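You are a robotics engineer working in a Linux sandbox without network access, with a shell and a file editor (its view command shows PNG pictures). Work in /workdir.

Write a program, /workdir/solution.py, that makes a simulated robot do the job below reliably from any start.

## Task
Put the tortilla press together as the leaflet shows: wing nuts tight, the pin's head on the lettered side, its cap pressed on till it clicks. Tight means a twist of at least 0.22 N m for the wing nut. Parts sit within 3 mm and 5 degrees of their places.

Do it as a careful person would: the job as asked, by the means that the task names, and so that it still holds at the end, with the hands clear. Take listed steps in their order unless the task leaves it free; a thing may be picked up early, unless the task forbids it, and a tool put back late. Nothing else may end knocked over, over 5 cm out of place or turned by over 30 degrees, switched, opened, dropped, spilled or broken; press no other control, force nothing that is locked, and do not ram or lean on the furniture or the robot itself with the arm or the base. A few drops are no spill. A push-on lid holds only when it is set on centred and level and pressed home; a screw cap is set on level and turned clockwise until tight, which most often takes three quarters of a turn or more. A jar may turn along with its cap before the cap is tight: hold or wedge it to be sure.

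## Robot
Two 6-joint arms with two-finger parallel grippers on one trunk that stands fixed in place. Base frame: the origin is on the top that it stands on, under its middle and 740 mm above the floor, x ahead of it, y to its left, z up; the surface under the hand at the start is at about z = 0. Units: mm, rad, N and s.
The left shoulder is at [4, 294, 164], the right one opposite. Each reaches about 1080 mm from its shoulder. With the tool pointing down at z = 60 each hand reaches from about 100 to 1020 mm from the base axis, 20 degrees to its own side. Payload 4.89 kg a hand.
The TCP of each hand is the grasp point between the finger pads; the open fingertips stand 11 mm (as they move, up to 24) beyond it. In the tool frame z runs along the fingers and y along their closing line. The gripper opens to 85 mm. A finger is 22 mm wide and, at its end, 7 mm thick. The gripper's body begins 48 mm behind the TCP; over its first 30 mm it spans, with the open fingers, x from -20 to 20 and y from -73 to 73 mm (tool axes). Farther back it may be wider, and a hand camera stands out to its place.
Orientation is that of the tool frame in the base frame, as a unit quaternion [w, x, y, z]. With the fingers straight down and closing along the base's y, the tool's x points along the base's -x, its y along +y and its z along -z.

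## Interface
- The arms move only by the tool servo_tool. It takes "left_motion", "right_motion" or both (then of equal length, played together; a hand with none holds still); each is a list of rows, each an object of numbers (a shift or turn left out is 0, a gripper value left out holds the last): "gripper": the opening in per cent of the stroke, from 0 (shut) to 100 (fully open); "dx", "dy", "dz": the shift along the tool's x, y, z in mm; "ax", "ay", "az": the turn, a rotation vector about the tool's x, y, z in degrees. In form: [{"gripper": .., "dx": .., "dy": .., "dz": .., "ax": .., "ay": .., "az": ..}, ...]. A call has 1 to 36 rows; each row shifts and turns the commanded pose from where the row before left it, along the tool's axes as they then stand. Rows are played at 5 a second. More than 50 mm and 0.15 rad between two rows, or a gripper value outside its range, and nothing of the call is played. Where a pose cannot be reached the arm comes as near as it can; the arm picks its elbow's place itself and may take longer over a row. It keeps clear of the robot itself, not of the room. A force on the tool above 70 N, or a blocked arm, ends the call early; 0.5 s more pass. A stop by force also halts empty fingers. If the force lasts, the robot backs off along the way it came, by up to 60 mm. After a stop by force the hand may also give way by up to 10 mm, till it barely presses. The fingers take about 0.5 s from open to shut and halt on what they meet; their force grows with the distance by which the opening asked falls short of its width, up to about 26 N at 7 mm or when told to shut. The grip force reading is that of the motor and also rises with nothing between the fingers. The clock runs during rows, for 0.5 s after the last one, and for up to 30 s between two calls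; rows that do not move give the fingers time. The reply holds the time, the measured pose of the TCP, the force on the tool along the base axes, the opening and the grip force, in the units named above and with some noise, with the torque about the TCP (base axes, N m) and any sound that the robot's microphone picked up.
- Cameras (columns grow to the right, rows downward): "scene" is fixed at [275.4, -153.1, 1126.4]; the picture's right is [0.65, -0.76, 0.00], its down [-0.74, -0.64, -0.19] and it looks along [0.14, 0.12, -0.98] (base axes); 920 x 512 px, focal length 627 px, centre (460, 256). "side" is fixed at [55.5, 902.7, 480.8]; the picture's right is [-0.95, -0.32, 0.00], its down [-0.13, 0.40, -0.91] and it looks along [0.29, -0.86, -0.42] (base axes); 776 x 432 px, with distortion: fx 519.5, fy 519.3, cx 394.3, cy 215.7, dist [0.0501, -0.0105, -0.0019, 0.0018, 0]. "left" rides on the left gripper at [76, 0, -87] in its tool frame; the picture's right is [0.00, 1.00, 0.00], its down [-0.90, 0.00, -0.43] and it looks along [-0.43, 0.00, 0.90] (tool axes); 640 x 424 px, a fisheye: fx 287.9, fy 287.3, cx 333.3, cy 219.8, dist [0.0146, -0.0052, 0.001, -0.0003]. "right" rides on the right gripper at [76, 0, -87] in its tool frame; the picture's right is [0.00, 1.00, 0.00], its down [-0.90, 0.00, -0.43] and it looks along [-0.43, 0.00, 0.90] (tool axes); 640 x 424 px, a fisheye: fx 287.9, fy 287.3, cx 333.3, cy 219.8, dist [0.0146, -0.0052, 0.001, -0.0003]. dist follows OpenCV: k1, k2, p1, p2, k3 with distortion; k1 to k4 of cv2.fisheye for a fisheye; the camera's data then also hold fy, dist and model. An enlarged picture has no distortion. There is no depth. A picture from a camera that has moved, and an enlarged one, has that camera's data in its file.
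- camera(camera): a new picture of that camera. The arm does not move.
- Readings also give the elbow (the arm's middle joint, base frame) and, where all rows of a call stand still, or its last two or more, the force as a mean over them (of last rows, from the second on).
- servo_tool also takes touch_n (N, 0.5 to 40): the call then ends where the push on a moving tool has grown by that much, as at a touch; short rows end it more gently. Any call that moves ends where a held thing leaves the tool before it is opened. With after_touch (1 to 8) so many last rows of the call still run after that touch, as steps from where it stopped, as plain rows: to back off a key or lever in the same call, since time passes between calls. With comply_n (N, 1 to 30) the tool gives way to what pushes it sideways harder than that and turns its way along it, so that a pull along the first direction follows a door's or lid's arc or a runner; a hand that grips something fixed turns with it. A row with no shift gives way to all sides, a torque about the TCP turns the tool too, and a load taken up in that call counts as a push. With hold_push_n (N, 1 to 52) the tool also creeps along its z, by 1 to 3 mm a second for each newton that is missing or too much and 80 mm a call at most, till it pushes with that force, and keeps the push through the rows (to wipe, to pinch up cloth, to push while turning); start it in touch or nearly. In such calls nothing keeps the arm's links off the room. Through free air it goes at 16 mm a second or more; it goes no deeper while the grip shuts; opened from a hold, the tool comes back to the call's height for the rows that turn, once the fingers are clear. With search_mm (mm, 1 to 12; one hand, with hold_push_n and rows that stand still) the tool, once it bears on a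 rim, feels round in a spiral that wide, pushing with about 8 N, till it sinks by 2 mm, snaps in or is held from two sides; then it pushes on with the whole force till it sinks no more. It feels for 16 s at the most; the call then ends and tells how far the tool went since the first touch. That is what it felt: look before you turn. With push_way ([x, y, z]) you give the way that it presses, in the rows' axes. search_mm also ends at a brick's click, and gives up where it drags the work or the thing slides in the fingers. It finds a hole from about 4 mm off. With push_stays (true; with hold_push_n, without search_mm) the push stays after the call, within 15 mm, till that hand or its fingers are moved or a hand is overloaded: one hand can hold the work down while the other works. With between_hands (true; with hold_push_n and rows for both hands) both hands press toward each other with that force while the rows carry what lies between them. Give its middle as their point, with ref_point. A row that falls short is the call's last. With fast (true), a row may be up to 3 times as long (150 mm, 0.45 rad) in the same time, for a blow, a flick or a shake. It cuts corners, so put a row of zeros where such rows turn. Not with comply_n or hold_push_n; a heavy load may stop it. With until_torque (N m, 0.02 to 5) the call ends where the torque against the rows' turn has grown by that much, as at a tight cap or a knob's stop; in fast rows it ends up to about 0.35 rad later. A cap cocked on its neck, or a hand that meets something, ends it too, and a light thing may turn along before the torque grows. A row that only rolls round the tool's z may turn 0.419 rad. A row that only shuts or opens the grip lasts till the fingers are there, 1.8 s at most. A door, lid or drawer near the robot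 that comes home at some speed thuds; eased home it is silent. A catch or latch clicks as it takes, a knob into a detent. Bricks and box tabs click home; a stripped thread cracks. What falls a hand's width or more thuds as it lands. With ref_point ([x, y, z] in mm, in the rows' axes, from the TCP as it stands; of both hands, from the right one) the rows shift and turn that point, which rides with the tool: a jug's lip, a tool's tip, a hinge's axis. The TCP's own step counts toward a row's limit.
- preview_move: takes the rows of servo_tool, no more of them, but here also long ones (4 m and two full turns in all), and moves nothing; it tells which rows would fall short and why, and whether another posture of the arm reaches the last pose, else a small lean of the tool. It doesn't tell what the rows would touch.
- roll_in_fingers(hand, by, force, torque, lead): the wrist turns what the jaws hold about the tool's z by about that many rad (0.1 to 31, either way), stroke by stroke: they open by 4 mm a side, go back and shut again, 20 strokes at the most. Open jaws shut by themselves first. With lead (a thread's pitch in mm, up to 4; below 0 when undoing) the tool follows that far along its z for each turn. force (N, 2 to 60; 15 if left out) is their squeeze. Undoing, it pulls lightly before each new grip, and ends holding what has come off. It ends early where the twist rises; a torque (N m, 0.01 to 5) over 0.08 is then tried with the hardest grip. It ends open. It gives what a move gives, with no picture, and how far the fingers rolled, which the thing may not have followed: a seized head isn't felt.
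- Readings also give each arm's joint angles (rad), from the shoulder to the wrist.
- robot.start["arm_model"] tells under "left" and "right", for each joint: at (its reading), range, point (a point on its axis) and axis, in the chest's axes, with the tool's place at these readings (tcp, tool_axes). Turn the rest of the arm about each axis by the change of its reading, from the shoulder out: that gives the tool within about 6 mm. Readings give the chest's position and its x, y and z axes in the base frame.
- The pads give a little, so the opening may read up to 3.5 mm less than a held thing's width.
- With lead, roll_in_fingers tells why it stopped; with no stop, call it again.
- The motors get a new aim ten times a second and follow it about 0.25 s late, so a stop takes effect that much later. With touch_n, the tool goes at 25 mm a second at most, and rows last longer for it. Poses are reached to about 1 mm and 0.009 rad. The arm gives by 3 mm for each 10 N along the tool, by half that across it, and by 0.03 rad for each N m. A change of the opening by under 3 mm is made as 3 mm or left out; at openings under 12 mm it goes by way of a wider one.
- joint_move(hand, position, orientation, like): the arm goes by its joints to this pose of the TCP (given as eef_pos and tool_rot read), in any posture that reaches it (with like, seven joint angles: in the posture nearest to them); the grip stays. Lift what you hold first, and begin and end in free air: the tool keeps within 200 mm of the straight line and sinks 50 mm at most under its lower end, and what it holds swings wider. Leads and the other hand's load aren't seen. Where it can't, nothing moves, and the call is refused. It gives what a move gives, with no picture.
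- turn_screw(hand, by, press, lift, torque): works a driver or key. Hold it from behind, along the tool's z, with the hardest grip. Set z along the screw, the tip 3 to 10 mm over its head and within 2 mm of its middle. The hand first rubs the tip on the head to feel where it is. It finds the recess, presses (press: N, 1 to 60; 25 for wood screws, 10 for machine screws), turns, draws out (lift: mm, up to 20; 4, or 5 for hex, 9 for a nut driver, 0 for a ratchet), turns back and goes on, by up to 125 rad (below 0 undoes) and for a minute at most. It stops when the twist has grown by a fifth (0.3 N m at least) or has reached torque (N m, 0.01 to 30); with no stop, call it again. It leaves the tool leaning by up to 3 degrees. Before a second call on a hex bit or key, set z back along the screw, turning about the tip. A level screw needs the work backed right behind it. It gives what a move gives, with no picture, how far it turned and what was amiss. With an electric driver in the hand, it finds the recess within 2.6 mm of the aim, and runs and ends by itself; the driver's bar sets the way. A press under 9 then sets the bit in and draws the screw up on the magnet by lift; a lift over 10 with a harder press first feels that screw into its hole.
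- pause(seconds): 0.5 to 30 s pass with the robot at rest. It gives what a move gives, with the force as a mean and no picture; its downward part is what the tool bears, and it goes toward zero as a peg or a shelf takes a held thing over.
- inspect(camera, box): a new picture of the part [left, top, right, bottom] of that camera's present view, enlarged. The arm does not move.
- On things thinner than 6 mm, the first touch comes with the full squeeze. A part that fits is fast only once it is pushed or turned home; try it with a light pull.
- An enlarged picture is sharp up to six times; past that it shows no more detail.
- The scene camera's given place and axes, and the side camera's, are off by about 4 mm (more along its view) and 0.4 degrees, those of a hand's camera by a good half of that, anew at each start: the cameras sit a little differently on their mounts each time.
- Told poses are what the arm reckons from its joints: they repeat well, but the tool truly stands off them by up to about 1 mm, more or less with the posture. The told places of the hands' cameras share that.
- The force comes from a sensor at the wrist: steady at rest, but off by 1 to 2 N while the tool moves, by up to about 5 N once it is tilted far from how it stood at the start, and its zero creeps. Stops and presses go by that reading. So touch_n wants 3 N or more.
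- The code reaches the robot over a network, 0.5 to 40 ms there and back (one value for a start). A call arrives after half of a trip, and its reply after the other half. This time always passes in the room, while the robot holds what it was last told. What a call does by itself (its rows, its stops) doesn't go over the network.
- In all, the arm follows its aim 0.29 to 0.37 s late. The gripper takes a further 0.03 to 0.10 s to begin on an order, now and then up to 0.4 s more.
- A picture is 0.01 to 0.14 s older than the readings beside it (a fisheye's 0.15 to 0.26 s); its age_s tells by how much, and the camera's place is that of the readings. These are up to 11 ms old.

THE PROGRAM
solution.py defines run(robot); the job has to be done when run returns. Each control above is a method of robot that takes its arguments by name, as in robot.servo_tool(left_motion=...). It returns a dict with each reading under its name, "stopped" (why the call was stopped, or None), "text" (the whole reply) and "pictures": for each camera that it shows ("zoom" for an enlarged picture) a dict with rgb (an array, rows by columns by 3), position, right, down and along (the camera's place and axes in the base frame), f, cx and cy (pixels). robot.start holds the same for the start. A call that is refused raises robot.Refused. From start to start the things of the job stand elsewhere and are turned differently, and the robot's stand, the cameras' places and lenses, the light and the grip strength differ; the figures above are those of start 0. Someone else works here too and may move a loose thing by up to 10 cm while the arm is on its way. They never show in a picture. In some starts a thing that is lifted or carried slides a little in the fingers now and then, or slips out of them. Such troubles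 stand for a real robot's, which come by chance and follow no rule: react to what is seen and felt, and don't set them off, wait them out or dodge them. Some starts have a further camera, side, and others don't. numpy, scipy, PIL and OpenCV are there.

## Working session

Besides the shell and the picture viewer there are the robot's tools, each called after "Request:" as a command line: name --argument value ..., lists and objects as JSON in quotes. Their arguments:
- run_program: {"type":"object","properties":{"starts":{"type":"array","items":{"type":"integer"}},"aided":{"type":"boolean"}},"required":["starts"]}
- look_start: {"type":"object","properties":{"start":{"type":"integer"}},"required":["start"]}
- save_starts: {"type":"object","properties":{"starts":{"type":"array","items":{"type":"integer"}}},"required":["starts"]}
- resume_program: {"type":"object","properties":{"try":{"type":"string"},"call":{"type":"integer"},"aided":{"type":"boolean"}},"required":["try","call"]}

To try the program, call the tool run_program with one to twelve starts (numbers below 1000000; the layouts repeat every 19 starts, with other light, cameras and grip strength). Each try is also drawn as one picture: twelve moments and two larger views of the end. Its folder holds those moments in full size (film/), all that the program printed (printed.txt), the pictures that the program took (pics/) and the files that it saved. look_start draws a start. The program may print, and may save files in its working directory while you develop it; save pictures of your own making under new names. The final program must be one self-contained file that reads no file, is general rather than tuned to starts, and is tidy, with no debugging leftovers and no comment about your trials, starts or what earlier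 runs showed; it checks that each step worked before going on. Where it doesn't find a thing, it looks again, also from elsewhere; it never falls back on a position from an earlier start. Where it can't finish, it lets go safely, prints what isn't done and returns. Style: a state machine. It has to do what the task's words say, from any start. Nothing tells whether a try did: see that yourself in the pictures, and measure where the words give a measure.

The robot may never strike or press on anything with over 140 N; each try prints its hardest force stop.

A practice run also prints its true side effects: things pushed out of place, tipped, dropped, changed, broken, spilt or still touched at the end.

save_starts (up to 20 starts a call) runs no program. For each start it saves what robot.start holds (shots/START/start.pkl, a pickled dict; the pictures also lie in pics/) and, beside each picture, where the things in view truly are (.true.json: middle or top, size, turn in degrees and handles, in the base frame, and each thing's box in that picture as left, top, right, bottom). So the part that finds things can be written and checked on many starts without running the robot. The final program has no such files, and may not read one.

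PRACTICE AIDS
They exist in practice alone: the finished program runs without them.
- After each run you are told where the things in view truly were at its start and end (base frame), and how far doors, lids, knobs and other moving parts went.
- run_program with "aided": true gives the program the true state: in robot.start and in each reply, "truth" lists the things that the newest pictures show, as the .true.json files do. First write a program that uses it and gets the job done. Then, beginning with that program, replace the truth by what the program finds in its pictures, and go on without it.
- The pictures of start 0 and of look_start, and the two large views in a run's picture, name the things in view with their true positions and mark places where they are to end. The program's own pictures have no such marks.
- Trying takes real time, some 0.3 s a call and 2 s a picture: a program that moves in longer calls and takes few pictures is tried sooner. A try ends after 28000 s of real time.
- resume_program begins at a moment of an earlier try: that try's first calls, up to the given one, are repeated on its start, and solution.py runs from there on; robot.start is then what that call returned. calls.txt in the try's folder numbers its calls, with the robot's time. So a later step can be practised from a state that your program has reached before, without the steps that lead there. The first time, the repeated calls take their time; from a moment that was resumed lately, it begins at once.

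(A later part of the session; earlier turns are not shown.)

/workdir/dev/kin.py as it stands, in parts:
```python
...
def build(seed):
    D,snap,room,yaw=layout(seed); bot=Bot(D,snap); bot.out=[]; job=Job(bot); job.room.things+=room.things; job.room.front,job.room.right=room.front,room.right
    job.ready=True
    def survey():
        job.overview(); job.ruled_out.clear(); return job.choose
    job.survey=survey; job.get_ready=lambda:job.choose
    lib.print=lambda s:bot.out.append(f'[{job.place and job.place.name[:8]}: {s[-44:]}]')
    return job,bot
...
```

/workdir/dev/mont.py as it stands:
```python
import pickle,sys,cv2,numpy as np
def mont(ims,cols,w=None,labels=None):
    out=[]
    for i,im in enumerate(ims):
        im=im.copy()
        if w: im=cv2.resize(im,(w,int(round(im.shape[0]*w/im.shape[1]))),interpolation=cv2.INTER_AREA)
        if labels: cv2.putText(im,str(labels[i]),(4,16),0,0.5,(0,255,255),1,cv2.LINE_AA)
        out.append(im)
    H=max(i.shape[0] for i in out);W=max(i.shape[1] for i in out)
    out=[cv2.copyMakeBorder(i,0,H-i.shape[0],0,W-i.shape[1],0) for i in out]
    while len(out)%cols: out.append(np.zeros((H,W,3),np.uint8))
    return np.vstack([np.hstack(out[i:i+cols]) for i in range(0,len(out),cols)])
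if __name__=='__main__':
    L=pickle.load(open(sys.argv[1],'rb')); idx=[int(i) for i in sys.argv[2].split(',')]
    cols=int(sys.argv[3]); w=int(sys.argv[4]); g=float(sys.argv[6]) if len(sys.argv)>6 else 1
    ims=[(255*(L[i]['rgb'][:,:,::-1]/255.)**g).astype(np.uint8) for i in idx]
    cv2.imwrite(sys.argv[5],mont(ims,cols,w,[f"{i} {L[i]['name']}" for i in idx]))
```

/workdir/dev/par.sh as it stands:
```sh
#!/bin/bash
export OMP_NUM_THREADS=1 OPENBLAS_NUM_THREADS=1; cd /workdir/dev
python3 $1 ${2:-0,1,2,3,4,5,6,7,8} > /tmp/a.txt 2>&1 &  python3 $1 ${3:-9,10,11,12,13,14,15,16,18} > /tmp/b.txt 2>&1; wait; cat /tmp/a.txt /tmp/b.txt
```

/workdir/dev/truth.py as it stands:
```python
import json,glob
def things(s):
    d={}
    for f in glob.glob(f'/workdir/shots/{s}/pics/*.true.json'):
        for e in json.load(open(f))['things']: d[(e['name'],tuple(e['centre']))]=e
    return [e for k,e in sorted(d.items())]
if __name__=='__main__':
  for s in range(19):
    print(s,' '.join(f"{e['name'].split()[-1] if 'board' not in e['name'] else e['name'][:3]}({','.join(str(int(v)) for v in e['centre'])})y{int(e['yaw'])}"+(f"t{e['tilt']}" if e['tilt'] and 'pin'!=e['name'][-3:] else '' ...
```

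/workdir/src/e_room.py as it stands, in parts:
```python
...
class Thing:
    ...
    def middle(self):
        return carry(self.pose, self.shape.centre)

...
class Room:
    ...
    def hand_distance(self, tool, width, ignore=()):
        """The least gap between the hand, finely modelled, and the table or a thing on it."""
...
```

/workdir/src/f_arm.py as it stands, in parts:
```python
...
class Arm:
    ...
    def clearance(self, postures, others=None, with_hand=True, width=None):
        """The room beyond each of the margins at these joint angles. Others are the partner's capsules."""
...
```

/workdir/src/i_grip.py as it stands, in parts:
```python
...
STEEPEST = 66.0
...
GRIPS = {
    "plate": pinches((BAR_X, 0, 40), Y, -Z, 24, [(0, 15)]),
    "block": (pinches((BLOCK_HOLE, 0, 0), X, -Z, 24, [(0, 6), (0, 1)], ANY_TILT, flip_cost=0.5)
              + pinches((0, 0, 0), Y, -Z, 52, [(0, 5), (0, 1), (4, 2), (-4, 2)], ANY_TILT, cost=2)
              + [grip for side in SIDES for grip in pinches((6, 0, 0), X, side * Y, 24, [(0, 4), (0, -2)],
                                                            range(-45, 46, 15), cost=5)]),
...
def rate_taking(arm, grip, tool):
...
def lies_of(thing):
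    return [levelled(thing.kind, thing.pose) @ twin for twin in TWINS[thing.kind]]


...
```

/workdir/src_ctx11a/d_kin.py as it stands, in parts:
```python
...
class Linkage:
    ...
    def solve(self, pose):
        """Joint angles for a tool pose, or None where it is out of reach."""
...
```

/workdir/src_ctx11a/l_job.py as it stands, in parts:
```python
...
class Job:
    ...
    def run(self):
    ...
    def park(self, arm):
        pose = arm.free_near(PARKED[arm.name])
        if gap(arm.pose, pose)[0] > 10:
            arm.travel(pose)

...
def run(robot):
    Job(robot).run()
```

```bash
cd /workdir && cat src/l_job.py
```

```text
# ---------------------------------------------------------------- the job

PARKED = {"left": upright((346, 420, 450)), "right": upright((346, -380, 450))}
STATIONS = {"right": (-200, 0, -380), "left": (220, 420)}
STATION_SHIFTS = ((0, 0, 0), (50, 75, 0), (-40, -70, -30))
STRAIGHT_DOWN = (203, 0, 463, 258)
FIXTURES = ("base", "leaflet", *BOARDS)
LARGE = ("base", "plate", *BOARDS, "leaflet", "lever")
LARGE_MERIT = 0.35
PLACE_MM, PLACE_DEGREES = 2.8, 4.8
MOST_SETBACKS, MOST_MISSES, MOST_STAGINGS = 12, 3, 8


class Job:
    """The state machine. Each state is a method that returns the next one, or None at the end."""

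    def __init__(self, robot):
        self.robot, self.room = robot, Room()
        self.arms = [Arm(robot, name, self.room) for name in PARKED]
        self.arms[0].partner, self.arms[1].partner = self.arms[::-1]
        self.places = press_places()
        self.place = self.thing = self.plan = self.twin = self.lost = None
        self.sights, self.ruled_out, self.strikes = [], [], Counter()
        self.ready = self.staging = False
        self.surveys = self.setbacks = self.misses = self.stagings = 0

    def run(self):
        state = self.get_ready
        while state:
            try:
                state = state()
            except (Trouble, self.robot.Refused) as trouble:
                print(f"setback: {trouble}")
                self.setbacks += 1
                if self.plan:
                    self.strikes[self.plan.arm, self.plan.grip] += 1 if isinstance(trouble, Mishap) else 2
                state = (self.recover if self.setbacks <= MOST_SETBACKS
                         else self.give_up if self.setbacks == MOST_SETBACKS + 1 else self.report)

    # What the states share

    @property
    def base(self):
        return self.room.first("base")

    @property
    def way(self):
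        return self.base.pose[:3, :3] @ self.place.way

    @property
    def placed(self):
        return [place.thing for place in self.places if place.thing]

    def goal(self, back):
        """The tool pose that has the load so far back from its place, along its way in."""
        return moved(self.base.pose @ self.place.pose @ self.twin @ inverse(self.plan.arm.hold), -back * self.way)

    def move_base(self, pose):
        change = pose @ inverse(self.base.pose)
        for thing in self.placed + [self.base]:
            thing.pose = change @ thing.pose

    def park(self, arm):
        pose = arm.free_near(PARKED[arm.name])
        if gap(arm.pose, pose)[0] > 10:
            arm.travel(pose)

    def use(self, arm):
        self.park(arm.partner)
        return arm

    def arm_near(self, thing):
        for arm in sorted(self.arms, key=lambda arm: np.linalg.norm(arm.linkage.foot[:2] - thing.middle[:2])):
            if viewpoint(self.use(arm), thing.middle, 160, Z, 0, arm.joints, thing) is not None:
                return arm
        raise Trouble(f"neither hand has a sight of the {thing.kind}")

    def holds(self, thing):
        """The pairs of an arm and a grip for the thing, less those that have led to a trouble or two mishaps."""
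        return [hold for hold in product(self.arms, GRIPS[thing.kind]) if self.strikes[hold] < 2]

    def neighbours(self, thing, distance):
        return [other for other in self.room.things if other.kind in WANTED and other not in (thing, *self.placed)
                and thing.shape.distance(carry(inverse(thing.pose), [other.middle]), other.shape.radius) < distance]

    def overview(self):
        """Pictures of the whole table from above. A further survey looks from other spots."""
        shifts, views = islice(cycle(STATION_SHIFTS if self.surveys else STATION_SHIFTS[:1]), self.surveys, None), []
        for arm in self.arms[::-1]:
            self.use(arm).open()
            for y in STATIONS[arm.name]:
                arm.travel(arm.free_near(moved(upright((346, y, 450)), next(shifts))))
                views.append(arm.picture(STRAIGHT_DOWN))
        self.surveys += 1
        return views

    def update_large(self, kind, views):
        """Keep a large thing that is still where it was; else seek it, unless it has fallen."""
        room, known = self.room, self.room.first(kind)
        if known in self.placed or (known and allowed(kind, known.middle, self.ruled_out)
                                    and still_there(known, views, LARGE_MERIT)):
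            return
        room.things[:] = [thing for thing in room.things if thing is not known]
        if self.lost and self.lost.kind == kind:
            return
        merit, pose = find_leaflet(views, room) if kind == "leaflet" else find_flat(kind, views, room, self.ruled_out)
        if known and kind in FIXTURES:
            room.things.append(known)
            if merit > LARGE_MERIT and kind == "base":
                self.move_base(pose)
            elif merit > LARGE_MERIT:
                known.pose = pose
        elif merit > LARGE_MERIT:
            room.things.append(Thing(kind, pose))

    def take_sights(self, arm, near):
        """Look at the landmark of the place from two sides."""
        self.sights = []
        for point in carry(self.base.pose, self.place.sights):
            if abs(self.way[2]) > 0.5:
                self.sights += look_twice(arm, point, 90, near)
            else:
                self.sights += [look(arm, point, 90, Z - slope * self.way, near=near) for slope in (0.15, 1.0)]

    def relocate_base(self, views):
        pose = locate_base(self.base, self.place, views)
        if pose is None:
            raise Trouble("the base is not where it was seen")
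        self.move_base(pose)

    def goals(self, place):
        return [self.base.pose @ place.pose @ twin for twin in place.twins]

    def suit_hold(self, arm):
        """Where the load has slid in the fingers, choose anew how the hand stands at the place."""
        plan, kind = self.plan, self.thing.kind
        distance, degrees = gap(inverse(plan.put.part) @ plan.put.tool @ arm.hold, frame())
        if distance > 1.5 or degrees > 2.5:
            grip = Grip(inverse(arm.hold), plan.grip.point, plan.grip.width, 0.0)
            worth_retaking = kind == "washer" and degrees > 6 and self.setbacks < 2
            stance = fit_for_placing(kind, grip) and not worth_retaking and best_stance(
                arm, grip, self.goals(self.place), rate_placing(self.place, self.room, self.thing), 60)
            if not stance:
                raise Mishap(f"the {kind} has slid too far in the fingers")
            plan.put, self.twin = stance, inverse(self.base.pose @ self.place.pose) @ stance.part

    def count_miss(self):
        self.misses += 1
        if self.misses >= MOST_MISSES:
            raise Trouble(f"the {self.place.name} does not go in")

    def sits_right(self, pose):
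        distance, degrees = misplacement(self.place, self.base, pose)
        return distance < PLACE_MM and degrees < PLACE_DEGREES

    # Finding the things

    def get_ready(self):
        left, right = self.arms
        self.room.things[:] = [Thing("unseen", frame())]
        reach = beads(np.vstack([left.body(), right.body()]))
        self.park(left)
        right.travel(upright((346, STATIONS["right"][0], 450)))
        for arm in self.arms:
            if calibrate(arm) < 0.5:
                arm.travel(arm.free_near(moved(arm.pose, STATION_SHIFTS[2])))
                calibrate(arm)
        picture = self.robot.camera(camera="right")["pictures"]["right"]
        # Where the table shows no edge, a wall may stand just beyond the room that the arms took up.
        self.room.right = -(table_edge(picture, right.eye(), -Y, np.arange(200, 660, 8.0)[:, None] * X)
                            or np.max(reach[:, 3] - reach[:, 1]) + 60)
        self.room.front = (table_edge(picture, right.eye(), X, np.arange(-560, -240, 6.0)[:, None] * Y)
                           or np.max(reach[:, 3] + reach[:, 0]) + 30)
        self.ready = True
        return self.survey

    def survey(self):
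        room, views = self.room, self.overview()
        small = [thing for thing in room.things if thing.kind in WANTED and thing not in self.placed + [self.thing]]
        room.things[:] = [thing for thing in room.things if thing in self.placed or thing.kind in LARGE]
        for kind in LARGE:
            self.update_large(kind, views)
        show_room(views, room)
        room.things += [Thing(thing.kind, thing.pose) for thing in small
                        if still_there(thing, views, 0.75 * SURE[thing.kind])]
        for view in views:
            view.discount(room.things)
        if self.lost and self.lost.kind in LARGE and not room.first(self.lost.kind):
            merit, pose = find_fallen(self.lost, views, room, self.ruled_out)
            if merit > LARGE_MERIT:
                room.things.append(Thing(self.lost.kind, pose))
        find_small(views, room, self.ruled_out)
        if self.surveys < len(STATION_SHIFTS) and not all(map(room.first, FIXTURES)):
            return self.survey
        return self.choose

    # Bringing a part to the press

    def choose(self):
        self.plan = None
        self.place = next((place for place in self.places if not place.thing), None)
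        if self.place is None:
            return self.finish
        loose = [thing for thing in self.room.all(self.place.kind) if thing not in self.placed]
        if not loose or not self.base:
            self.ruled_out.clear()
            raise Trouble(f"the {self.place.kind if self.base else 'base'} was not found")
        loose = [thing for thing in loose if self.room.height(thing.middle, [thing]) > BASE_TOP - 5] or loose
        self.thing = loose[self.setbacks // 2 % len(loose)]
        return self.inspect

    def inspect(self):
        thing = self.thing
        self.ruled_out.append((thing.kind, thing.middle))
        arm = self.arm_near(thing)
        arm.open()
        if examine(arm, thing) < SURE[thing.kind]:
            raise Trouble(f"a close look does not show the {thing.kind}")
        self.ruled_out.pop()
        if thing.kind not in ("nut", "cap") and self.sits_right(thing.pose):
            return self.tick_off
        for other in self.neighbours(thing, 25) if thing.kind in WANTED else []:
            if not other.examined:
                examine(arm, other)
        return self.make_plan

    def make_plan(self):
        """Plan the part's way to its place; failing that, to a handier spot, or a neighbour's out of the way."""
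        for arm in self.arms:
            self.park(arm)
        thing, place = self.thing, self.place
        self.plan = plan_move(thing, [hold for hold in self.holds(thing) if fit_for_placing(thing.kind, hold[1])],
                              lies_of(thing), rate_taking, self.goals(place), rate_placing(place, self.room, thing))
        self.staging = self.plan is None
        if not self.staging:
            return self.sight_place
        self.stagings += 1
        for other in [thing] + self.neighbours(thing, 40) if self.stagings <= MOST_STAGINGS else []:
            self.plan = plan_rest(self.arms, self.holds(other), other)
            if self.plan:
                self.thing = other
                return self.pick
        return self.draw_out

    def draw_out(self):
        self.strikes.clear()
        way = self.thing.kind in WANTED and self.stagings <= MOST_STAGINGS and plan_drag(self.arms, self.thing)
        if not way:
            raise Trouble(f"no way to take the {self.thing.kind}")
        drag(self.thing, *way)
        return self.choose

    def sight_place(self):
        arm = self.plan.arm
        self.twin = inverse(self.base.pose @ self.place.pose) @ self.plan.put.part
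        arm.open()
        self.take_sights(arm, arm.linkage.solve(self.plan.put.tool))
        self.relocate_base(self.sights)
        return self.pick

    def pick(self):
        take(self.plan.arm, self.thing, self.plan.grip, self.plan.take)
        if self.staging:
            return self.stage
        self.misses, self.plan.arm.clicked = 0, False
        self.suit_hold(self.plan.arm)
        return self.align

    def stage(self):
        set_down(self.plan.arm, self.plan.put)
        self.strikes.clear()
        return self.choose

    def align(self):
        arm, place = self.plan.arm, self.place
        arm.travel(self.goal(place.entry + place.hover))
        measure_hold(arm, self.plan.grip)
        self.suit_hold(arm)
        if gap(arm.pose, self.goal(place.entry + place.hover))[1] > 6:
            self.count_miss()
            return self.align
        views = [arm.zoom(point, 50) for point in carry(self.base.pose, place.sights)]
        self.relocate_base(self.sights + views)
        return self.back_pin if place.kind == "cap" else self.insert

    def back_pin(self):
        arm = self.plan.arm
        tool = backing(arm.partner, self.room.first("pin"), [self.goal(-5), arm.pose])[1]
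        if tool is None:
            raise Trouble("the other hand has no room to back the pin")
        arm.partner.shut()
        arm.partner.travel(moved(tool, 12 * self.way))
        arm.partner.tare()
        if abs(lower(arm.partner, tool, -self.way, 3.5, 8)) > 7:
            raise Trouble("the other hand did not meet the pin's head")
        return self.insert

    def insert(self):
        arm, place = self.plan.arm, self.place
        arm.settle(self.goal(place.entry + 3), carry(arm.hold, place.key), self.way)
        arm.tare()
        short = lower(arm, self.goal(0), self.way, 4 if place.kind in ("washer", "nut", "cap") else 7, 1.5)
        if short > place.slack and place.kind not in ("plate", "lever"):
            short = feel_round(arm, self.goal(0), self.way)
        if short > place.slack and not (place.kind == "cap" and arm.clicked):
            return self.back_out
        return {"nut": self.screw, "cap": self.press}.get(place.kind, self.let_go)

    def back_out(self):
        arm, place = self.plan.arm, self.place
        arm.glide(moved(arm.pose, self.way * shortfall(arm, self.goal(place.entry + place.hover), self.way)), 5)
        if place.kind == "cap":
            arm.partner.glide(moved(arm.partner.pose, 12 * self.way), 4)
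        self.count_miss()
        if self.thing.kind in WANTED:
            self.take_sights(self.use(arm), arm.joints)
            self.relocate_base(self.sights)
        return self.align

    def screw(self):
        arm, seat = self.plan.arm, (self.base.pose @ self.place.pose)[:3, 3]
        if not start_thread(arm):
            return self.back_out
        tight = screw_down(arm, seat)
        self.thing.pose = frame(seat) @ turn(Z, heading(arm.pose[:3, 0]))
        release(arm, STROKE_OPENING)
        return self.tick_off if tight else self.finish

    def press(self):
        arm = self.plan.arm
        if not press_together(arm, self.goal(0), self.way):
            return self.back_out
        arm.load = None
        arm.open(self.plan.put.opening)
        # The pin has some play along its axis: slide its head home.
        arm.partner.feel(-4 * self.way, 3.5, 1.0)
        arm.partner.glide(moved(arm.partner.pose, 12 * self.way), 4)
        return self.let_go

    def let_go(self):
        release(self.plan.arm, self.plan.put.opening)
        self.thing.pose = self.base.pose @ self.place.pose @ self.twin
        return self.verify

    def verify(self):
        arm, place, thing = self.use(self.plan.arm), self.place, self.thing
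        arm.open()
        self.take_sights(arm, arm.joints)
        pose = locate_base(self.base, place, self.sights)
        if pose is not None:
            self.move_base(pose)
        thing.pose = self.base.pose @ place.pose @ self.twin
        share, pose = best_fit(thing, [thing.pose], self.sights, (3, 3, 0), (3, 3, 0.7, 1, 1, 5))
        if share > SURE[thing.kind] - 0.1 and self.sits_right(pose):
            thing.pose = pose
            return self.tick_off
        if examine(arm, thing) < SURE[thing.kind]:
            raise Trouble(f"the {place.name} is not at its place")
        if self.sits_right(thing.pose):
            return self.tick_off
        self.setbacks += 1
        return self.make_plan if self.setbacks < MOST_SETBACKS and place.kind not in ("pin", "cap") else self.finish

    def tick_off(self):
        self.place.thing = self.thing
        self.setbacks = self.stagings = 0
        self.ruled_out, self.strikes, self.lost = [], Counter(), None
        return self.choose

    # Ending a step that went wrong, and the job

    def recover(self):
        """Draw an empty hand away from the things, and put back what a hand holds."""
        for arm in sorted(self.arms, key=lambda arm: bool(arm.load)):
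            if arm.load:
                set_down(self.use(arm), self.plan.take)
            elif self.room.thing_distance(arm.hand(arm.pose)) < MARGINS[3]:
                release(arm)
        if self.setbacks >= MOST_SETBACKS:
            return self.finish
        if self.plan and self.thing not in self.room.things:
            self.lost = Thing(self.thing.kind, self.thing.pose)
            # What slipped out over its place may have fallen into it.
            aside = self.thing.middle - carry(self.base.pose @ self.place.pose, self.thing.shape.centre)
            if np.linalg.norm(aside[:2]) < 45 and not self.staging and self.place.kind != "cap":
                self.room.things.append(self.thing)
                return self.verify
        return self.survey if self.ready else self.get_ready

    def give_up(self):
        """Set down what a hand holds right where it is."""
        for arm in self.arms:
            if arm.load:
                lowest = carry(arm.load.pose, arm.load.shape.corners)[:, 2].min()
                lower(arm, moved(arm.pose, -lowest * Z), -Z, 3.5, 2.0)
                release(arm)
        return self.finish

    def finish(self):
        self.setbacks = max(self.setbacks, MOST_SETBACKS)
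        for arm in self.arms:
            self.park(arm)
        return self.report

    def report(self):
        for place in self.places:
            if not place.thing:
                print(f"not done: the {place.name}")
        return None


def run(robot):
    Job(robot).run()
```

```bash
cd /workdir && cat src/b_shapes.py | sed -n 1,154p && cat src/d_kin.py && cat dev/lib.py | head -60
```

```text
# ---------------------------------------------------------------- the parts (mm)

SIDES = (1, -1)
BASE_TOP = 24.0
STUD_X, STUD_Y, STUD_TOP = 134.0, 56.0, 60.0
AXLE_X = 110.0
PIVOT_X, PIVOT_Z = -128.0, 92.0
POST_HALF = 31.0
BAR_X = -104.5
BLOCK_HOLE = 13.0
BLOCK_TOP = BASE_TOP + 24.0
PIN_HEAD, PIN_LENGTH = 16.0, 91.0
CAP_HEIGHT = 16.5
BOARD_TOP, RIDGE_TOP = 10.0, 18.0


def span(side, near, far):
    return sorted((side * near, side * far))


def stud_solid(side):
    return lathe([(3, BASE_TOP), (3, STUD_TOP - 1.2), (2, STUD_TOP)], 2, (STUD_X, side * STUD_Y))


def base_shape(whole=True):
    """Origin under the middle, x toward the studs, the lettering on the -y side; or its forked post alone."""
    cheek = [(-148, BASE_TOP), (-110, BASE_TOP), (-110, 104), (-118, 112), (-140, 112), (-148, 104)]
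    post = [box((-148, -110), (-13, 13), (BASE_TOP, 80)), box((-148, -140.5), (-13, 13), (80, 92))]
    post += [prism(cheek, 1, *span(side, 13, POST_HALF)) for side in SIDES]
    holes = [rim(4.7, 1, side * level, side * facing, (PIVOT_X, PIVOT_Z))
             for side in SIDES for level, facing in ((POST_HALF, 1), (13, -1))]
    if not whole:
        return Shape(post, holes)
    return Shape([slab((-150, 150), (-95, 95), (0, BASE_TOP), 2.7), *post, *map(stud_solid, SIDES)], holes, 2.0)


def plate_shape():
    """Origin under the middle of the axle, x from the bar toward the axle."""
    return Shape([slab((-210, -25), (-90, 90), (0, 18), 2.0),
                  prism([(-28, 0)] + arc((0, 9), 9, -90, 90, 11) + [(-28, 18)], 1, -40, 40),
                  box((BAR_X - 12, BAR_X + 12), (-70, 70), (18, 56)),
                  lathe([(4, -66), (4, 66)], 1, (0, 9))], spacing=2.0)


def block_shape():
    """Origin in the middle, x toward the hole, the notch below."""
    return Shape([box((-26, 26), (-12, 12), (1.5, 11.8)), box((-26, -15.75), (-12, 12), (-11.8, 1.5)),
                  box((-6.25, 26), (-12, 12), (-11.8, 1.5))],
                 [rim(3.7, 2, side * 11.8, side, (BLOCK_HOLE, 0)) for side in SIDES])


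def washer_shape():
    return Shape([lathe([(10, -1), (10, 1)])], [rim(3.5, 2, side, side) for side in SIDES], 0.7)


def nut_shape():
    """Origin under the hub, the wings along x."""
    wing = np.array([(5.6, 1.2), (12, 3.1), (18, 11.3), (18, 17.3), (15.1, 20), (10.4, 19.3), (5.5, 8.8)])
    return Shape([lathe([(7, 0), (7, 8.4), (6.45, 9)])] + [prism(wing * (side, 1), 1, -1.8, 1.8) for side in SIDES],
                 [rim(3.8, 2, 9, 1), rim(3.8, 2, 0, -1)], 0.7)


def lever_shape():
    """Origin in the hole, x toward the handle."""
    return Shape([prism([(250, -12), (250, 12)] + arc((0, 0), 12, 90, 270, 13), 1, -11, 11)],
                 [rim(4.6, 1, side * 11, side) for side in SIDES], 1.5)


def pin_shape():
    """Origin on the head's outer face, z toward the tip."""
    return Shape([lathe([(8, 0), (11, 3), (11, PIN_HEAD - 2), (9.2, PIN_HEAD)]),
                  lathe([(4, PIN_HEAD), (4, PIN_LENGTH - 2.8), (2.2, PIN_LENGTH)])], spacing=0.8)


def cap_shape():
    """Origin in the mouth, z toward the closed end."""
    return Shape([lathe([(10, 0), (10, CAP_HEIGHT - 3), (7, CAP_HEIGHT)])], [rim(5.5, 2, 0, -1)], 0.7)


def fittings_board_shape():
    """The board with two ridges for the washers and two cradles for the pin."""
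    solids = [slab((-110, 110), (-120, 120), (0, BOARD_TOP), 1.5)]
    solids += [box((x - 4, x + 4), (0, 40), (BOARD_TOP, RIDGE_TOP)) for x in (-60, 0)]
    for y in (-6, 29):
        solids += [box((50, 80), (y - 4, y + 4), (BOARD_TOP, 17))]
        solids += [box(np.add(65, span(side, 4.6, 9.8)), (y - 4, y + 4), (17, 22)) for side in SIDES]
    return Shape(solids, spacing=2.0)


SHAPES = {
    "base": base_shape(), "plate": plate_shape(), "block": block_shape(), "washer": washer_shape(),
    "nut": nut_shape(), "lever": lever_shape(), "pin": pin_shape(), "cap": cap_shape(),
    "fittings board": fittings_board_shape(),
    "plate board": Shape([slab((-145, 145), (-140, 140), (0, BOARD_TOP), 1.5)], spacing=3.0),
    "leaflet": Shape([prism([(0, 0), (193, 0), (193, 265)], 1, -210, 210)], spacing=4.0),
    "unseen": Shape([box((300, 900), (-800, 800), (0, 220))], spacing=50.0),
}
POST = base_shape(whole=False)
STUDS = {side: Shape([stud_solid(side)], spacing=0.5) for side in SIDES}
# The things that others may lie on, with the number of their first solids that have a level top.
FLATS = {"base": 1, "plate": 2, "fittings board": 1, "plate board": 1}


# ---------------------------------------------------------------- the gripper, in the tool frame

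STROKE = 85.0
CAMERA_MOUNT = frame((76, 0, -87), np.array([[0, 1, 0], [-0.9025, 0, -0.4307], [-0.4307, 0, 0.9025]]).T)


def fingertip(width):
    """How far the fingertips stand beyond the TCP at this opening."""
    return float(np.sqrt(57.15 ** 2 - (width / 2 - 5.6) ** 2)) - 32.7


def finger_pads(width, rounded=False):
    """The pads look rounded, but meet things with square corners."""
    half, tip = width / 2, fingertip(width)
    end = arc((6, tip - 5), 5, 0, 90, 5) + arc((-6, tip - 5), 5, 90, 180, 5) if rounded else [(11, tip), (-11, tip)]
    pad = [(-11, tip - 37.4), (11, tip - 37.4)] + end
    return [prism(pad, 1, *span(side, half + 0.15, half + 6.8)) for side in SIDES]


def finger_links(width):
    half, tip = width / 2, fingertip(width)
    wide = 65 + 0.2 * half
    link = np.array([(half, tip - 38), (half + 26, tip - 40), (half + 33, tip - 46), (wide, -60 - 0.6 * half),
                     (wide, -75 - 0.5 * half), (38, -100), (0, -100), (0, -48)])
    return ([box((-7.5, 7.5), span(side, half + 6.8, half + 14), (tip - 40, tip - 6.5)) for side in SIDES]
            + [prism(link * (side, 1), 0, -18, 18) for side in SIDES])


HOUSING = Shape([lathe([(38, -142), (38, -100)]), box((36, 101), (-20, 20), (-120, -83)),
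                 box((-56, -30), (-18, 18), (-122, -84))], spacing=3.0)


@lru_cache(maxsize=None)
def jaws(width):
    """The fingers at a whole number of mm, and points all over the hand."""
    fingers = Shape(finger_pads(width) + finger_links(width), spacing=3.0)
    tips = Shape(finger_pads(width), spacing=0.7).skin
    return fingers, np.vstack([tips[tips[:, 2] > fingertip(width) - 16], fingers.points, HOUSING.skin])


@lru_cache(maxsize=None)
def hand_balls(width):
    """Balls that cover the hand: rows of a middle and a radius."""
    half, tip = width / 2, fingertip(width)
    balls = [(0, 0, -121, 44), (0, 0, -72, 30), (54, 0, -101, 31), (84, 0, -101, 32), (-43, 0, -103, 29)]
    for side in SIDES:
        balls += [(0, side * (half + 5), tip - 8, 13.5), (0, side * (half + 6), tip - 27, 16),
                  (0, side * (half + 17), tip - 52, 26), (0, side * (40 + 0.3 * half), -66 - 0.55 * half, 32)]
    return np.array(balls, float)


# ---------------------------------------------------------------- arm model

class Linkage:
    """Joint angles and tool poses of one arm, in the elbow-up posture that it starts in."""

    def __init__(self, model, chest):
        points = np.array(model["point"]) + chest
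        axes = np.array(model["axis"])
        self.foot = points[0]
        self.sense = np.sign(axes[0, 2])
        self.limits = np.delete(model["range"], 2, 0)
        self.shoulder_offset = (points[1] - self.foot) @ axes[1]
        self.wrist_offset = (points[6] - self.foot) @ axes[1]
        self.upper, self.fore = (np.linalg.norm(np.cross(points[b] - points[a], axes[1]))
                                 for a, b in ((1, 3), (3, 4)))
        self.wrist = (points[6] - points[5]) @ axes[5] * -self.sense
        self.tool = (points[5] - chest - model["tcp"]) @ -np.array(model["tool_axes"][2])

    def chain(self, joints):
        """Sideways axis, elbow, end of the forearm, wrist and tool pose."""
        swing, lift, bend, pitch, lean, roll = joints
        ahead = np.array([np.cos(swing), self.sense * np.sin(swing), 0])
        side = np.cross(Z, ahead)
        elbow = self.foot + self.upper * (np.sin(lift) * ahead + np.cos(lift) * Z)
        end = elbow + self.fore * (np.sin(lift + bend) * ahead + np.cos(lift + bend) * Z)
        slope = lift + bend - pitch
        link = np.cos(slope) * ahead - np.sin(slope) * Z
        across = np.cross(link, side)
        tool_z = self.sense * np.cos(lean) * side - np.sin(lean) * across
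        spin = self.sense * roll
        tool_x = -np.cos(spin) * link + np.sin(spin) * np.cross(link, tool_z)
        wrist = end + self.wrist_offset * side + self.wrist * link
        axes = np.column_stack([tool_x, np.cross(tool_z, tool_x), tool_z])
        return side, elbow, end, wrist, frame(wrist + self.tool * tool_z, axes)

    def solve(self, pose):
        """Joint angles for a tool pose, or None where it is out of reach."""
        tool_x, tool_z = pose[:3, 0], pose[:3, 2]
        wrist = pose[:3, 3] - self.tool * tool_z - self.foot
        radius = np.hypot(*wrist[:2])
        if radius < abs(self.wrist_offset) + 25:
            return None
        swing = np.arctan2(wrist[1], wrist[0]) - np.arcsin(self.wrist_offset / radius)
        ahead = np.array([np.cos(swing), np.sin(swing), 0])
        side = np.array([-ahead[1], ahead[0], 0])
        link = unit(np.cross(tool_z, side))
        end = wrist - self.wrist * link
        out, up = end @ ahead, end[2]
        cosine = (out ** 2 + up ** 2 - self.upper ** 2 - self.fore ** 2) / (2 * self.upper * self.fore)
        if not -0.915 < cosine < 0.97 or abs(tool_z @ side) > 0.94:
            return None
        bend = np.arccos(cosine)
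        lift = np.arctan2(out, up) - np.arctan2(self.fore * np.sin(bend), self.upper + self.fore * cosine)
        pitch = lift + bend - np.arctan2(-link[2], link @ ahead)
        spin = np.arctan2(tool_x @ np.cross(link, tool_z), -tool_x @ link)
        joints = np.array([self.sense * swing, lift, bend, pitch,
                           np.arccos(self.sense * tool_z @ side), self.sense * spin])
        inside = (joints > self.limits[:, 0] + 0.04) & (joints < self.limits[:, 1] - 0.04)
        return joints if inside.all() else None

    def capsules(self, joints):
        """The links from the foot to the flange, as rows of two end points and a radius."""
        side, elbow, end, wrist, tool = self.chain(joints)
        inward = side * np.sign(self.shoulder_offset)
        knee = end + self.wrist_offset * side
        links = [(self.foot * (1, 1, 0), self.foot, 68), (self.foot, self.foot + 150 * inward, 64),
                 (self.foot + 138 * inward, elbow + 138 * inward, 52), (elbow + 150 * inward, elbow + 12 * inward, 62),
                 (elbow + 7 * inward, end + 7 * inward, 46), (end, knee, 46),
                 (knee + 0.15 * (knee - wrist), wrist, 44), (wrist - 26 * tool[:3, 2], wrist + 110 * tool[:3, 2], 43)]
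        return np.array([np.r_[a, b, radius] for a, b, radius in links]), tool


def beads(capsules):
    """Balls that fill the capsules: rows of a middle and a radius."""
    share = np.linspace(0, 1, 8)[:, None, None]
    middles = capsules[:, :3] + share * (capsules[:, 3:6] - capsules[:, :3])
    return np.column_stack([middles.reshape(-1, 3), np.tile(capsules[:, 6], len(share))])


def separation(balls, capsules):
    """The least distance between any ball and any capsule."""
    start, line = capsules[:, :3], capsules[:, 3:6] - capsules[:, :3]
    offsets = balls[:, None, :3] - start
    share = np.clip(np.sum(offsets * line, 2) / np.sum(line * line, 1), 0, 1)
    return float((np.linalg.norm(offsets - share[..., None] * line, axis=2) - balls[:, 3:] - capsules[:, 6]).min())
import glob,pickle,json,sys,os,time
sys.path.insert(0,'/workdir/dev')
exec(compile(''.join(open(f).read() for f in sorted(glob.glob('/workdir/src/*.py'))),'all','exec'))
from mont import mont
def start(s): return pickle.load(open(f'/workdir/shots/{s}/start.pkl','rb'))
def campose(p):
    R=np.column_stack([p['right'],p['down'],p['along']]); u,_,v=np.linalg.svd(R); return frame(p['position'],u@v)
def draw(view,items,g=.7):
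    im=np.ascontiguousarray((255*(view.rgb[:,:,::-1]/255.)**g).astype(np.uint8))
    for it in items:
        shape,pose=it[:2]; thing=it[2] if len(it)>2 else None
        for u in view.outline(shape,pose,thing)[1]: cv2.circle(im,tuple(int(v) for v in u*16),14,(0,255,0),-1,cv2.LINE_AA,4)
    return im
from truth import things
def ortho_p(p,x0=-200,x1=850,y0=-850,y1=750,res=3,z=0):
    xs=np.arange(x1,x0,-res);ys=np.arange(y1,y0,-res)
    P=np.stack(np.broadcast_arrays(xs[:,None],ys[None,:],z),-1).astype(float)
    c=carry(inverse(campose(p)),P.reshape(-1,3))
    if p.get('model','')=='fisheye' or (p.get('dist') is not None and len(p['dist'])==4):
        r=np.hypot(c[:,0],c[:,1]);th=np.arctan2(r,c[:,2]);k=p['dist']
        td=th*(1+k[0]*th**2+k[1]*th**4+k[2]*th**6+k[3]*th**8)
        u=c[:,:2]*(td/np.maximum(r,1e-9))[:,None]*(p['f'],p['fy'])+(p['cx'],p['cy'])
    else: u=c[:,:2]/np.maximum(c[:,2:],1)*p['f']+(p['cx'],p['cy'])
    u=(u-.5).reshape(len(xs),len(ys),2).astype(np.float32)
    return cv2.remap(np.ascontiguousarray(p['rgb'][:,:,::-1]),u[...,0],u[...,1],cv2.INTER_LINEAR)
def runlog(d):
    D=pickle.load(open(f'/workdir/runs/{d}/log.pkl','rb')); D['dir']=d; return D
def png(d,call):
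    return np.ascontiguousarray(cv2.imread(pngs(d)[call])[:,:,::-1])
@lru_cache(None)
def pngs(d):
    fs=sorted((f for f in glob.glob(f'/workdir/runs/{d}/pics/*.png') if not os.path.basename(f).startswith('000')),key=lambda f:int(os.path.basename(f).split('_')[0]))
    cs=[c[0] for c in runlog(d)['calls'] if c[1] in('inspect','camera')]
    return dict(zip(cs[::-1],fs[::-1]))
def unpack(d,v,width=85):
    if 'in_hand' in v: return View(dict(rgb=png(d,v['call']),f=v['f'],cx=v['c'][0],cy=v['c'][1]),v['pose'],[(None,jaws(v['width'])[0],v['tool'])]+[(None,SHAPES[k],p) for k,p in v['in_hand']],v['capsules'])
    return View(dict(rgb=png(d,v['call']),f=v['f'],cx=v['c'][0],cy=v['c'][1]),v['pose'],[(None,jaws(width)[0],v['tool'])],[])
def gam(rgb,g=.7): return np.ascontiguousarray((255*(rgb[:,:,::-1]/255.)**g).astype(np.uint8))
DATA={int(d.split('start')[1]):os.path.basename(d) for d in glob.glob('/workdir/runs/00[79]_start*')}
def surveys(d):
    D=runlog(d); out=[]; st=D['start']; Ls={h:Linkage(st['arm_model'][h],np.array(st['chest position'])) for h in('left','right')}
    for e in D['log']:
        if e['what']=='survey':
            v=unpack(d,e['view'])
            r=[c[3] for c in D['calls'] if c[0]<e['view']['call'] and c[1]=='servo_tool'][-1]
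            v.capsules=np.vstack([MAST]+[Ls[h].capsules(np.delete(r[h+'_joint angles'],2))[0][:4] for h in Ls]); out.append(v)
    return out
KIND={'press base':'base','top plate':'plate','press lever':'lever','lever pin':'pin','bearing block':'block','pin cap':'cap','wing nut':'nut','press leaflet':'leaflet'}
def truths(d,kind):
    return [e for l in runlog(d)['log'] if l['what']=='truth' for e in l['things'] if KIND.get(e['name'],e['name'])==kind]
def wides(d):
    return [(dict(e['pic'],rgb=png(d,e['pic']['call'])),e['pose']) for e in runlog(d)['log'] if e['what']=='wide']

def camera_pose(picture):
    axes = np.column_stack([picture["right"], picture["down"], picture["along"]])
    return frame(picture["position"], Rotation.from_matrix(axes).as_matrix())



def state(d,call):
```

```bash
cd /workdir && cat > dev/t64.py <<'EOF'
from kin import *
import lib
for seed in map(int,sys.argv[1].split(',')):
    job,bot=build(seed); lib.MOST_SETBACKS=1
    mp=job.make_plan
    job.run()
    th=job.thing; print(seed,th.kind,th.middle.round(),bot.out[:6])
    for arm in job.arms:
        job.park(arm)
    from collections import Counter as C
    for arm in job.arms:
        c=C()
        for g in GRIPS[th.kind]:
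            for lie in lies_of(th):
                tool=lie@g.tool
                if -tool[2,2]<np.cos(np.radians(STEEPEST)): c['steep']+=1; continue
                hd=arm.room.hand_distance(tool,g.width+4)
                if hd<=0.25: c['hand']+=1; continue
                j=arm.linkage.solve(tool)
                if j is None: c['ik']+=1; continue
                cl=arm.clearance([j],None,False,g.width+4)
                if cl.min()<0: c['clear%d'%cl.argmin()]+=1; c['best']=max(c.get('best',-99),round(cl.min())); continue
                r=rate_taking(arm,g,tool)[0]
                c['ok' if r<99 else 'path']+=1
        print('  ',arm.name,dict(c))
EOF
cd dev && time ./par.sh t64.py 3,101 102,2
```

```text
3 nut [ 200. -251.    6.] ['s:ca', '[wing nut: setback: no way to take the nut]', '[wing nut: not done: the wing nut on the lettered side]', '[wing nut: not done: the lever]', '[wing nut: not done: the lever pin]', '[wing nut: not done: the pin cap]']
   left {'hand': 436, 'steep': 1112, 'ik': 20, 'clear1': 60, 'best': -26}
   right {'hand': 436, 'steep': 1112, 'ik': 68, 'path': 8, 'clear0': 4, 'best': -13}
101 cap [ 139. -434.    8.] ['s:bl', 's:pi', '[pin cap: setback: no way to take the cap]', '[pin cap: not done: the pin cap]']
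   left {'clear1': 1068, 'best': -25, 'ik': 408, 'hand': 1008, 'clear3': 12, 'steep': 4080}
   right {'ik': 1416, 'hand': 1008, 'clear0': 60, 'best': -18, 'clear2': 12, 'steep': 4080}
102 nut [ 209. -374.    6.] ['s:bl', 's:bl', 's:ca', '[wing nut: setback: no way to take the nut]', '[wing nut: not done: the wing nut on the lettered side]', '[wing nut: not done: the lever]']
   left {'hand': 414, 'steep': 1134, 'clear1': 68, 'best': -45, 'ik': 12}
   right {'hand': 414, 'steep': 1134, 'ik': 72, 'clear0': 4, 'best': -6, 'clear2': 4}
2 lever [221. 378.  12.] ['s:bl', 's:nu', '[lever: setback: no way to take the lever]', '[lever: not done: the lever]', '[lever: not done: the lever pin]', '[lever: not done: the pin cap]']
   left {'hand': 75, 'steep': 336, 'ik': 37}
   right {'hand': 75, 'steep': 336, 'clear1': 29, 'best': -45, 'ik': 8}
real	1m53.077s
user	3m6.826s
sys	0m0.194s
```

```bash
cd /workdir && cat dev/truth.py | head -20; cat > dev/t65.py <<'EOF'
from lib import *
rows=[]
for s in range(19):
    try: T=things(s)
    except Exception as e: print(s,e); continue
    for e in (T.values() if isinstance(T,dict) else T):
        print(e) if s==0 and len(rows)<2 else None
        rows.append((s,e))
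import collections
by=collections.defaultdict(list)
for s,e in rows:
    p=e.get('middle',e.get('top'))
    by[e['name']].append((s,*np.round(p[:2])))
for k,v in by.items():
    v=np.array(v); print(k,len(v),v[:,1:].min(0),v[:,1:].max(0),'nearest to a foot',np.sort(np.minimum(np.hypot(v[:,1]-4,v[:,2]+294),np.hypot(v[:,1]-4,v[:,2]-294))).round()[:6])
EOF
cd dev && python3 t65.py
```

```text
import json,glob
def things(s):
    d={}
    for f in glob.glob(f'/workdir/shots/{s}/pics/*.true.json'):
        for e in json.load(open(f))['things']: d[(e['name'],tuple(e['centre']))]=e
    return [e for k,e in sorted(d.items())]
if __name__=='__main__':
  for s in range(19):
    print(s,' '.join(f"{e['name'].split()[-1] if 'board' not in e['name'] else e['name'][:3]}({','.join(str(int(v)) for v in e['centre'])})y{int(e['yaw'])}"+(f"t{e['tilt']}" if e['tilt'] and 'pin'!=e['name'][-3:] else '') for e in things(s) if e['name']!='washer'))
{'name': 'bearing block', 'centre': [246.0, -227.0, 22.0], 'size': [52.0, 24.0, 24.0], 'yaw': 107.0, 'tilt': 0, 'foot_top_z': [10.0, 34.0], 'box': [94, -76, 165, -16]}
{'name': 'bearing block', 'centre': [479.0, -267.0, 22.0], 'size': [52.0, 24.0, 24.0], 'yaw': 74.0, 'tilt': 0, 'foot_top_z': [10.0, 34.0], 'box': [87, 92, 130, 130]}Traceback (most recent call last):
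  File "/workdir/dev/t65.py", line 13, in <module>
    by[e['name']].append((s,*np.round(p[:2])))
                                      ~^^^^
TypeError: 'NoneType' object is not subscriptable
```

```bash
cd /workdir/dev && sed -i "s/p=e.get('middle',e.get('top'))/p=e['centre']/" t65.py && python3 t65.py | tail -13; python3 truth.py | cut -c1-330; grep -h -i "moved\|someone" ../runs/0[45]*/printed.txt | head; ls ../runs/050_start67
```

```text
{'name': 'bearing block', 'centre': [246.0, -227.0, 22.0], 'size': [52.0, 24.0, 24.0], 'yaw': 107.0, 'tilt': 0, 'foot_top_z': [10.0, 34.0], 'box': [94, -76, 165, -16]}
{'name': 'bearing block', 'centre': [479.0, -267.0, 22.0], 'size': [52.0, 24.0, 24.0], 'yaw': 74.0, 'tilt': 0, 'foot_top_z': [10.0, 34.0], 'box': [87, 92, 130, 130]}
bearing block 38 [ 132. -500.] [551. -25.] nearest to a foot [182. 218. 221. 228. 239. 251.]
fittings board 19 [ 321. -343.] [ 381. -240.] nearest to a foot [317. 324. 327. 327. 327. 328.]
lever pin 19 [ 336. -408.] [ 393. -305.] nearest to a foot [335. 338. 341. 345. 353. 354.]
pin cap 19 [ 169. -495.] [531. -99.] nearest to a foot [198. 251. 263. 271. 277. 293.]
press base 19 [313. -56.] [398.  70.] nearest to a foot [392. 395. 422. 423. 427. 427.]
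press leaflet 19 [567. -50.] [631.  93.] nearest to a foot [618. 619. 619. 627. 633. 634.]
press lever 19 [172. 105.] [283. 462.] nearest to a foot [172. 215. 228. 237. 239. 247.]
top plate 19 [358. 307.] [444. 432.] nearest to a foot [354. 366. 375. 380. 386. 390.]
washer 38 [ 338. -343.] [ 401. -180.] nearest to a foot [337. 340. 344. 344. 344. 347.]
wing nut 38 [ 145. -504.] [552. -17.] nearest to a foot [155. 214. 223. 233. 234. 237.]
plate board 6 [338. 275.] [391. 415.] nearest to a foot [335. 384. 391. 392. 398. 405.]
0 block(246,-227,22)y107 block(479,-267,22)y74 fit(364,-244,11)y-86 pin(379,-308,21)y-86 cap(374,-402,9)y-112 base(386,58,56)y-91 leaflet(628,52,133)y-89 lever(248,334,22)y-89 plate(398,358,38)y-93 nut(192,-144,10)y58 nut(279,-132,10)y-170
1 block(212,-200,12)y147 block(299,-243,22)y-25 fit(378,-240,11)y-90 pin(389,-305,21)y-90 cap(427,-112,10)y-177t89 pla(391,415,5)y-89 base(350,34,56)y175 leaflet(631,93,133)y-90 lever(261,358,22)y-78 plate(431,416,38)y-89 nut(446,-343,20)y-179 nut(532,-235,10)y102
2 block(431,-132,22)y91 block(541,-325,12)y-45 fit(367,-245,11)y-86 pin(383,-309,21)y-86 cap(531,-263,9)y71 pla(389,395,5)y-89 base(371,70,56)y-95 leaflet(631,74,133)y-89 lever(215,462,19)y-114t6 plate(429,396,38)y-89 nut(236,-69,10)y102 nut(240,-357,11)y6t9
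3 block(235,-182,12)y9 block(279,-500,12)y110 fit(343,-343,11)y-88 pin(356,-408,21)y-88 cap(388,-495,10)y-153t90 base(398,-29,56)y-90 leaflet(618,-16,133)y-89 lever(253,381,22)y81 plate(418,307,38)y-89 nut(275,-375,20)y-103 nut(366,-504,10)y-16
4 block(132,-70,12)y168 block(204,-387,12)y-14 fit(328,-240,11)y-90 pin(339,-305,21)y-90 cap(460,-325,9)y-140 base(321,64,56)y-90 leaflet(572,50,133)y-91 lever(234,383,22)y-91 plate(384,380,38)y-91 nut(306,-373,10)y12 nut(426,-168,20)y-3
5 block(478,-368,18)y-45t14 block(520,-246,12)y72 fit(377,-250,11)y-86 pin(393,-314,21)y-86 cap(462,-169,19)y106 pla(387,375,5)y-89 base(363,63,56)y-90 leaflet(626,52,133)y-90 lever(277,374,22)y-89 plate(427,376,38)y-89 nut(188,-71,10)y106 nut(237,-166,12)y16t23
6 block(261,-216,22)y17 block(465,-393,18)y55t14 fit(331,-297,11)y-91 pin(342,-362,21)y-91 cap(416,-292,19)y167 base(345,-5,56)y-85 leaflet(570,10,133)y-91 lever(228,338,22)y-90 plate(377,337,38)y-90 nut(200,-168,10)y-47 nut(356,-423,10)y-72t3
7 block(236,-138,12)y-131 block(335,-107,12)y7t90 fit(381,-247,11)y-90 pin(393,-312,21)y-90 cap(429,-354,19)y-137 pla(388,375,5)y-90 base(389,63,56)y89 leaflet(623,50,133)y-90 lever(278,375,22)y-90 plate(444,403,38)y15 nut(235,-243,10)y7 nut(511,-299,14)y2t53
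8 block(391,-461,19)y107t16 block(445,-349,22)y-54 fit(328,-340,11)y-90 pin(340,-405,21)y-90 cap(169,-184,9)y-71 pla(338,275,5)y-90 base(346,-47,56)y-89 leaflet(573,-50,133)y-90 lever(201,105,20)y-91t4 plate(358,309,38)y-95 nut(145,-230,10)y1 nut(237,-317,20)y-48
9 block(422,-463,19)y84t15 block(482,-380,12)y66t90 fit(328,-340,11)y-90 pin(339,-405,21)y-90 cap(254,-321,19)y-105 base(319,-56,56)y-85 leaflet(573,-50,133)y-90 lever(172,258,19)y-114t7 plate(389,317,38)y58 nut(347,-477,6)y133t114 nut(405,-354,20)y-2
10 block(392,-384,12)y171t90 block(526,-288,12)y-78 fit(378,-240,11)y-90 pin(389,-305,21)y-90 cap(238,-118,9)y-36 base(364,64,56)y-89 leaflet(619,59,133)y-90 lever(271,382,22)y-90 plate(428,432,38)y98 nut(365,-166,20)y101 nut(462,-365,10)y150
11 block(424,-373,18)y113t12 block(468,-182,22)y-90 fit(378,-240,11)y-90 pin(390,-305,21)y-90 cap(283,-393,9)y58 base(378,42,56)y-92 leaflet(629,54,133)y-90 lever(283,378,22)y-90 plate(432,379,38)y-90 nut(190,-132,10)y166 nut(264,-343,20)y155
12 block(437,-378,22)y-101 block(500,-368,12)y-50 fit(328,-290,11)y-90 pin(340,-355,21)y-90 cap(422,-324,19)y160 base(313,5,56)y-94 leaflet(567,17,133)y-89 lever(221,425,22)y-79 plate(367,340,38)y-89 nut(218,-291,20)y-68 nut(377,-416,10)y-128
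13 block(332,-379,17)y74t12 block(512,-309,17)y-169t12 fit(364,-241,11)y-88 pin(377,-306,21)y-88 cap(277,-245,19)y-21 base(370,52,56)y-94 leaflet(618,59,133)y-91 lever(278,390,22)y-91 plate(428,388,38)y-91 nut(455,-369,10)y-69 nut(463,-169,20)y-104
14 block(283,-363,19)y45t15 block(551,-287,12)y-33 fit(378,-240,11)y-90 pin(389,-305,21)y-90 cap(206,-113,9)y-72 base(382,62,56)y-85 leaflet(614,65,133)y-91 lever(219,284,18)y-100t11 plate(423,394,38)y-91 nut(216,-17,10)y95 nut(346,-165,20)y-45
15 block(186,-283,18)y136t14 block(201,-25,12)y94 fit(321,-294,11)y-87 pin(336,-359,21)y-87 cap(181,-99,9)y-30 base(343,-4,56)y-89 leaflet(581,31,133)y-89 lever(209,417,22)y-81 plate(379,353,38)y-89 nut(213,-372,20)y-25 nut(368,-417,11)y-88t8
16 block(221,-278,12)y59t90 block(528,-304,12)y100 fit(378,-240,11)y-90 pin(390,-305,21)y-90 cap(253,-120,13)y130t35 base(378,50,56)y-90 leaflet(623,50,133)y-90 lever(229,218,12)y-89 plate(428,376,38)y-90 nut(224,-53,10)y-77 nut(310,-404,10)y51
17 block(472,-160,22)y-19 block(485,-349,22)y-9 fit(378,-240,11)y-90 pin(390,-305,21)y-90 cap(528,-266,9)y-163 pla(378,379,5)y-89 base(396,52,56)y-88 leaflet(618,58,133)y-89 lever(268,378,22)y-89 plate(418,380,38)y-89 nut(342,-381,10)y-105 nut(552,-209,10)y136
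18 block(230,-216,12)y91 block(496,-256,22)y14 fit(378,-240,11)y-90 pin(390,-305,21)y-90 cap(460,-383,9)y177 base(395,61,56)y-88 leaflet(627,56,133)y-92 lever(214,162,12)y-92 plate(429,413,38)y-6 nut(210,-152,10)y103 nut(244,-88,10)y83
calls.txt
film
film.png
log.pkl
pics
printed.txt
solution.py
trace.txt
```

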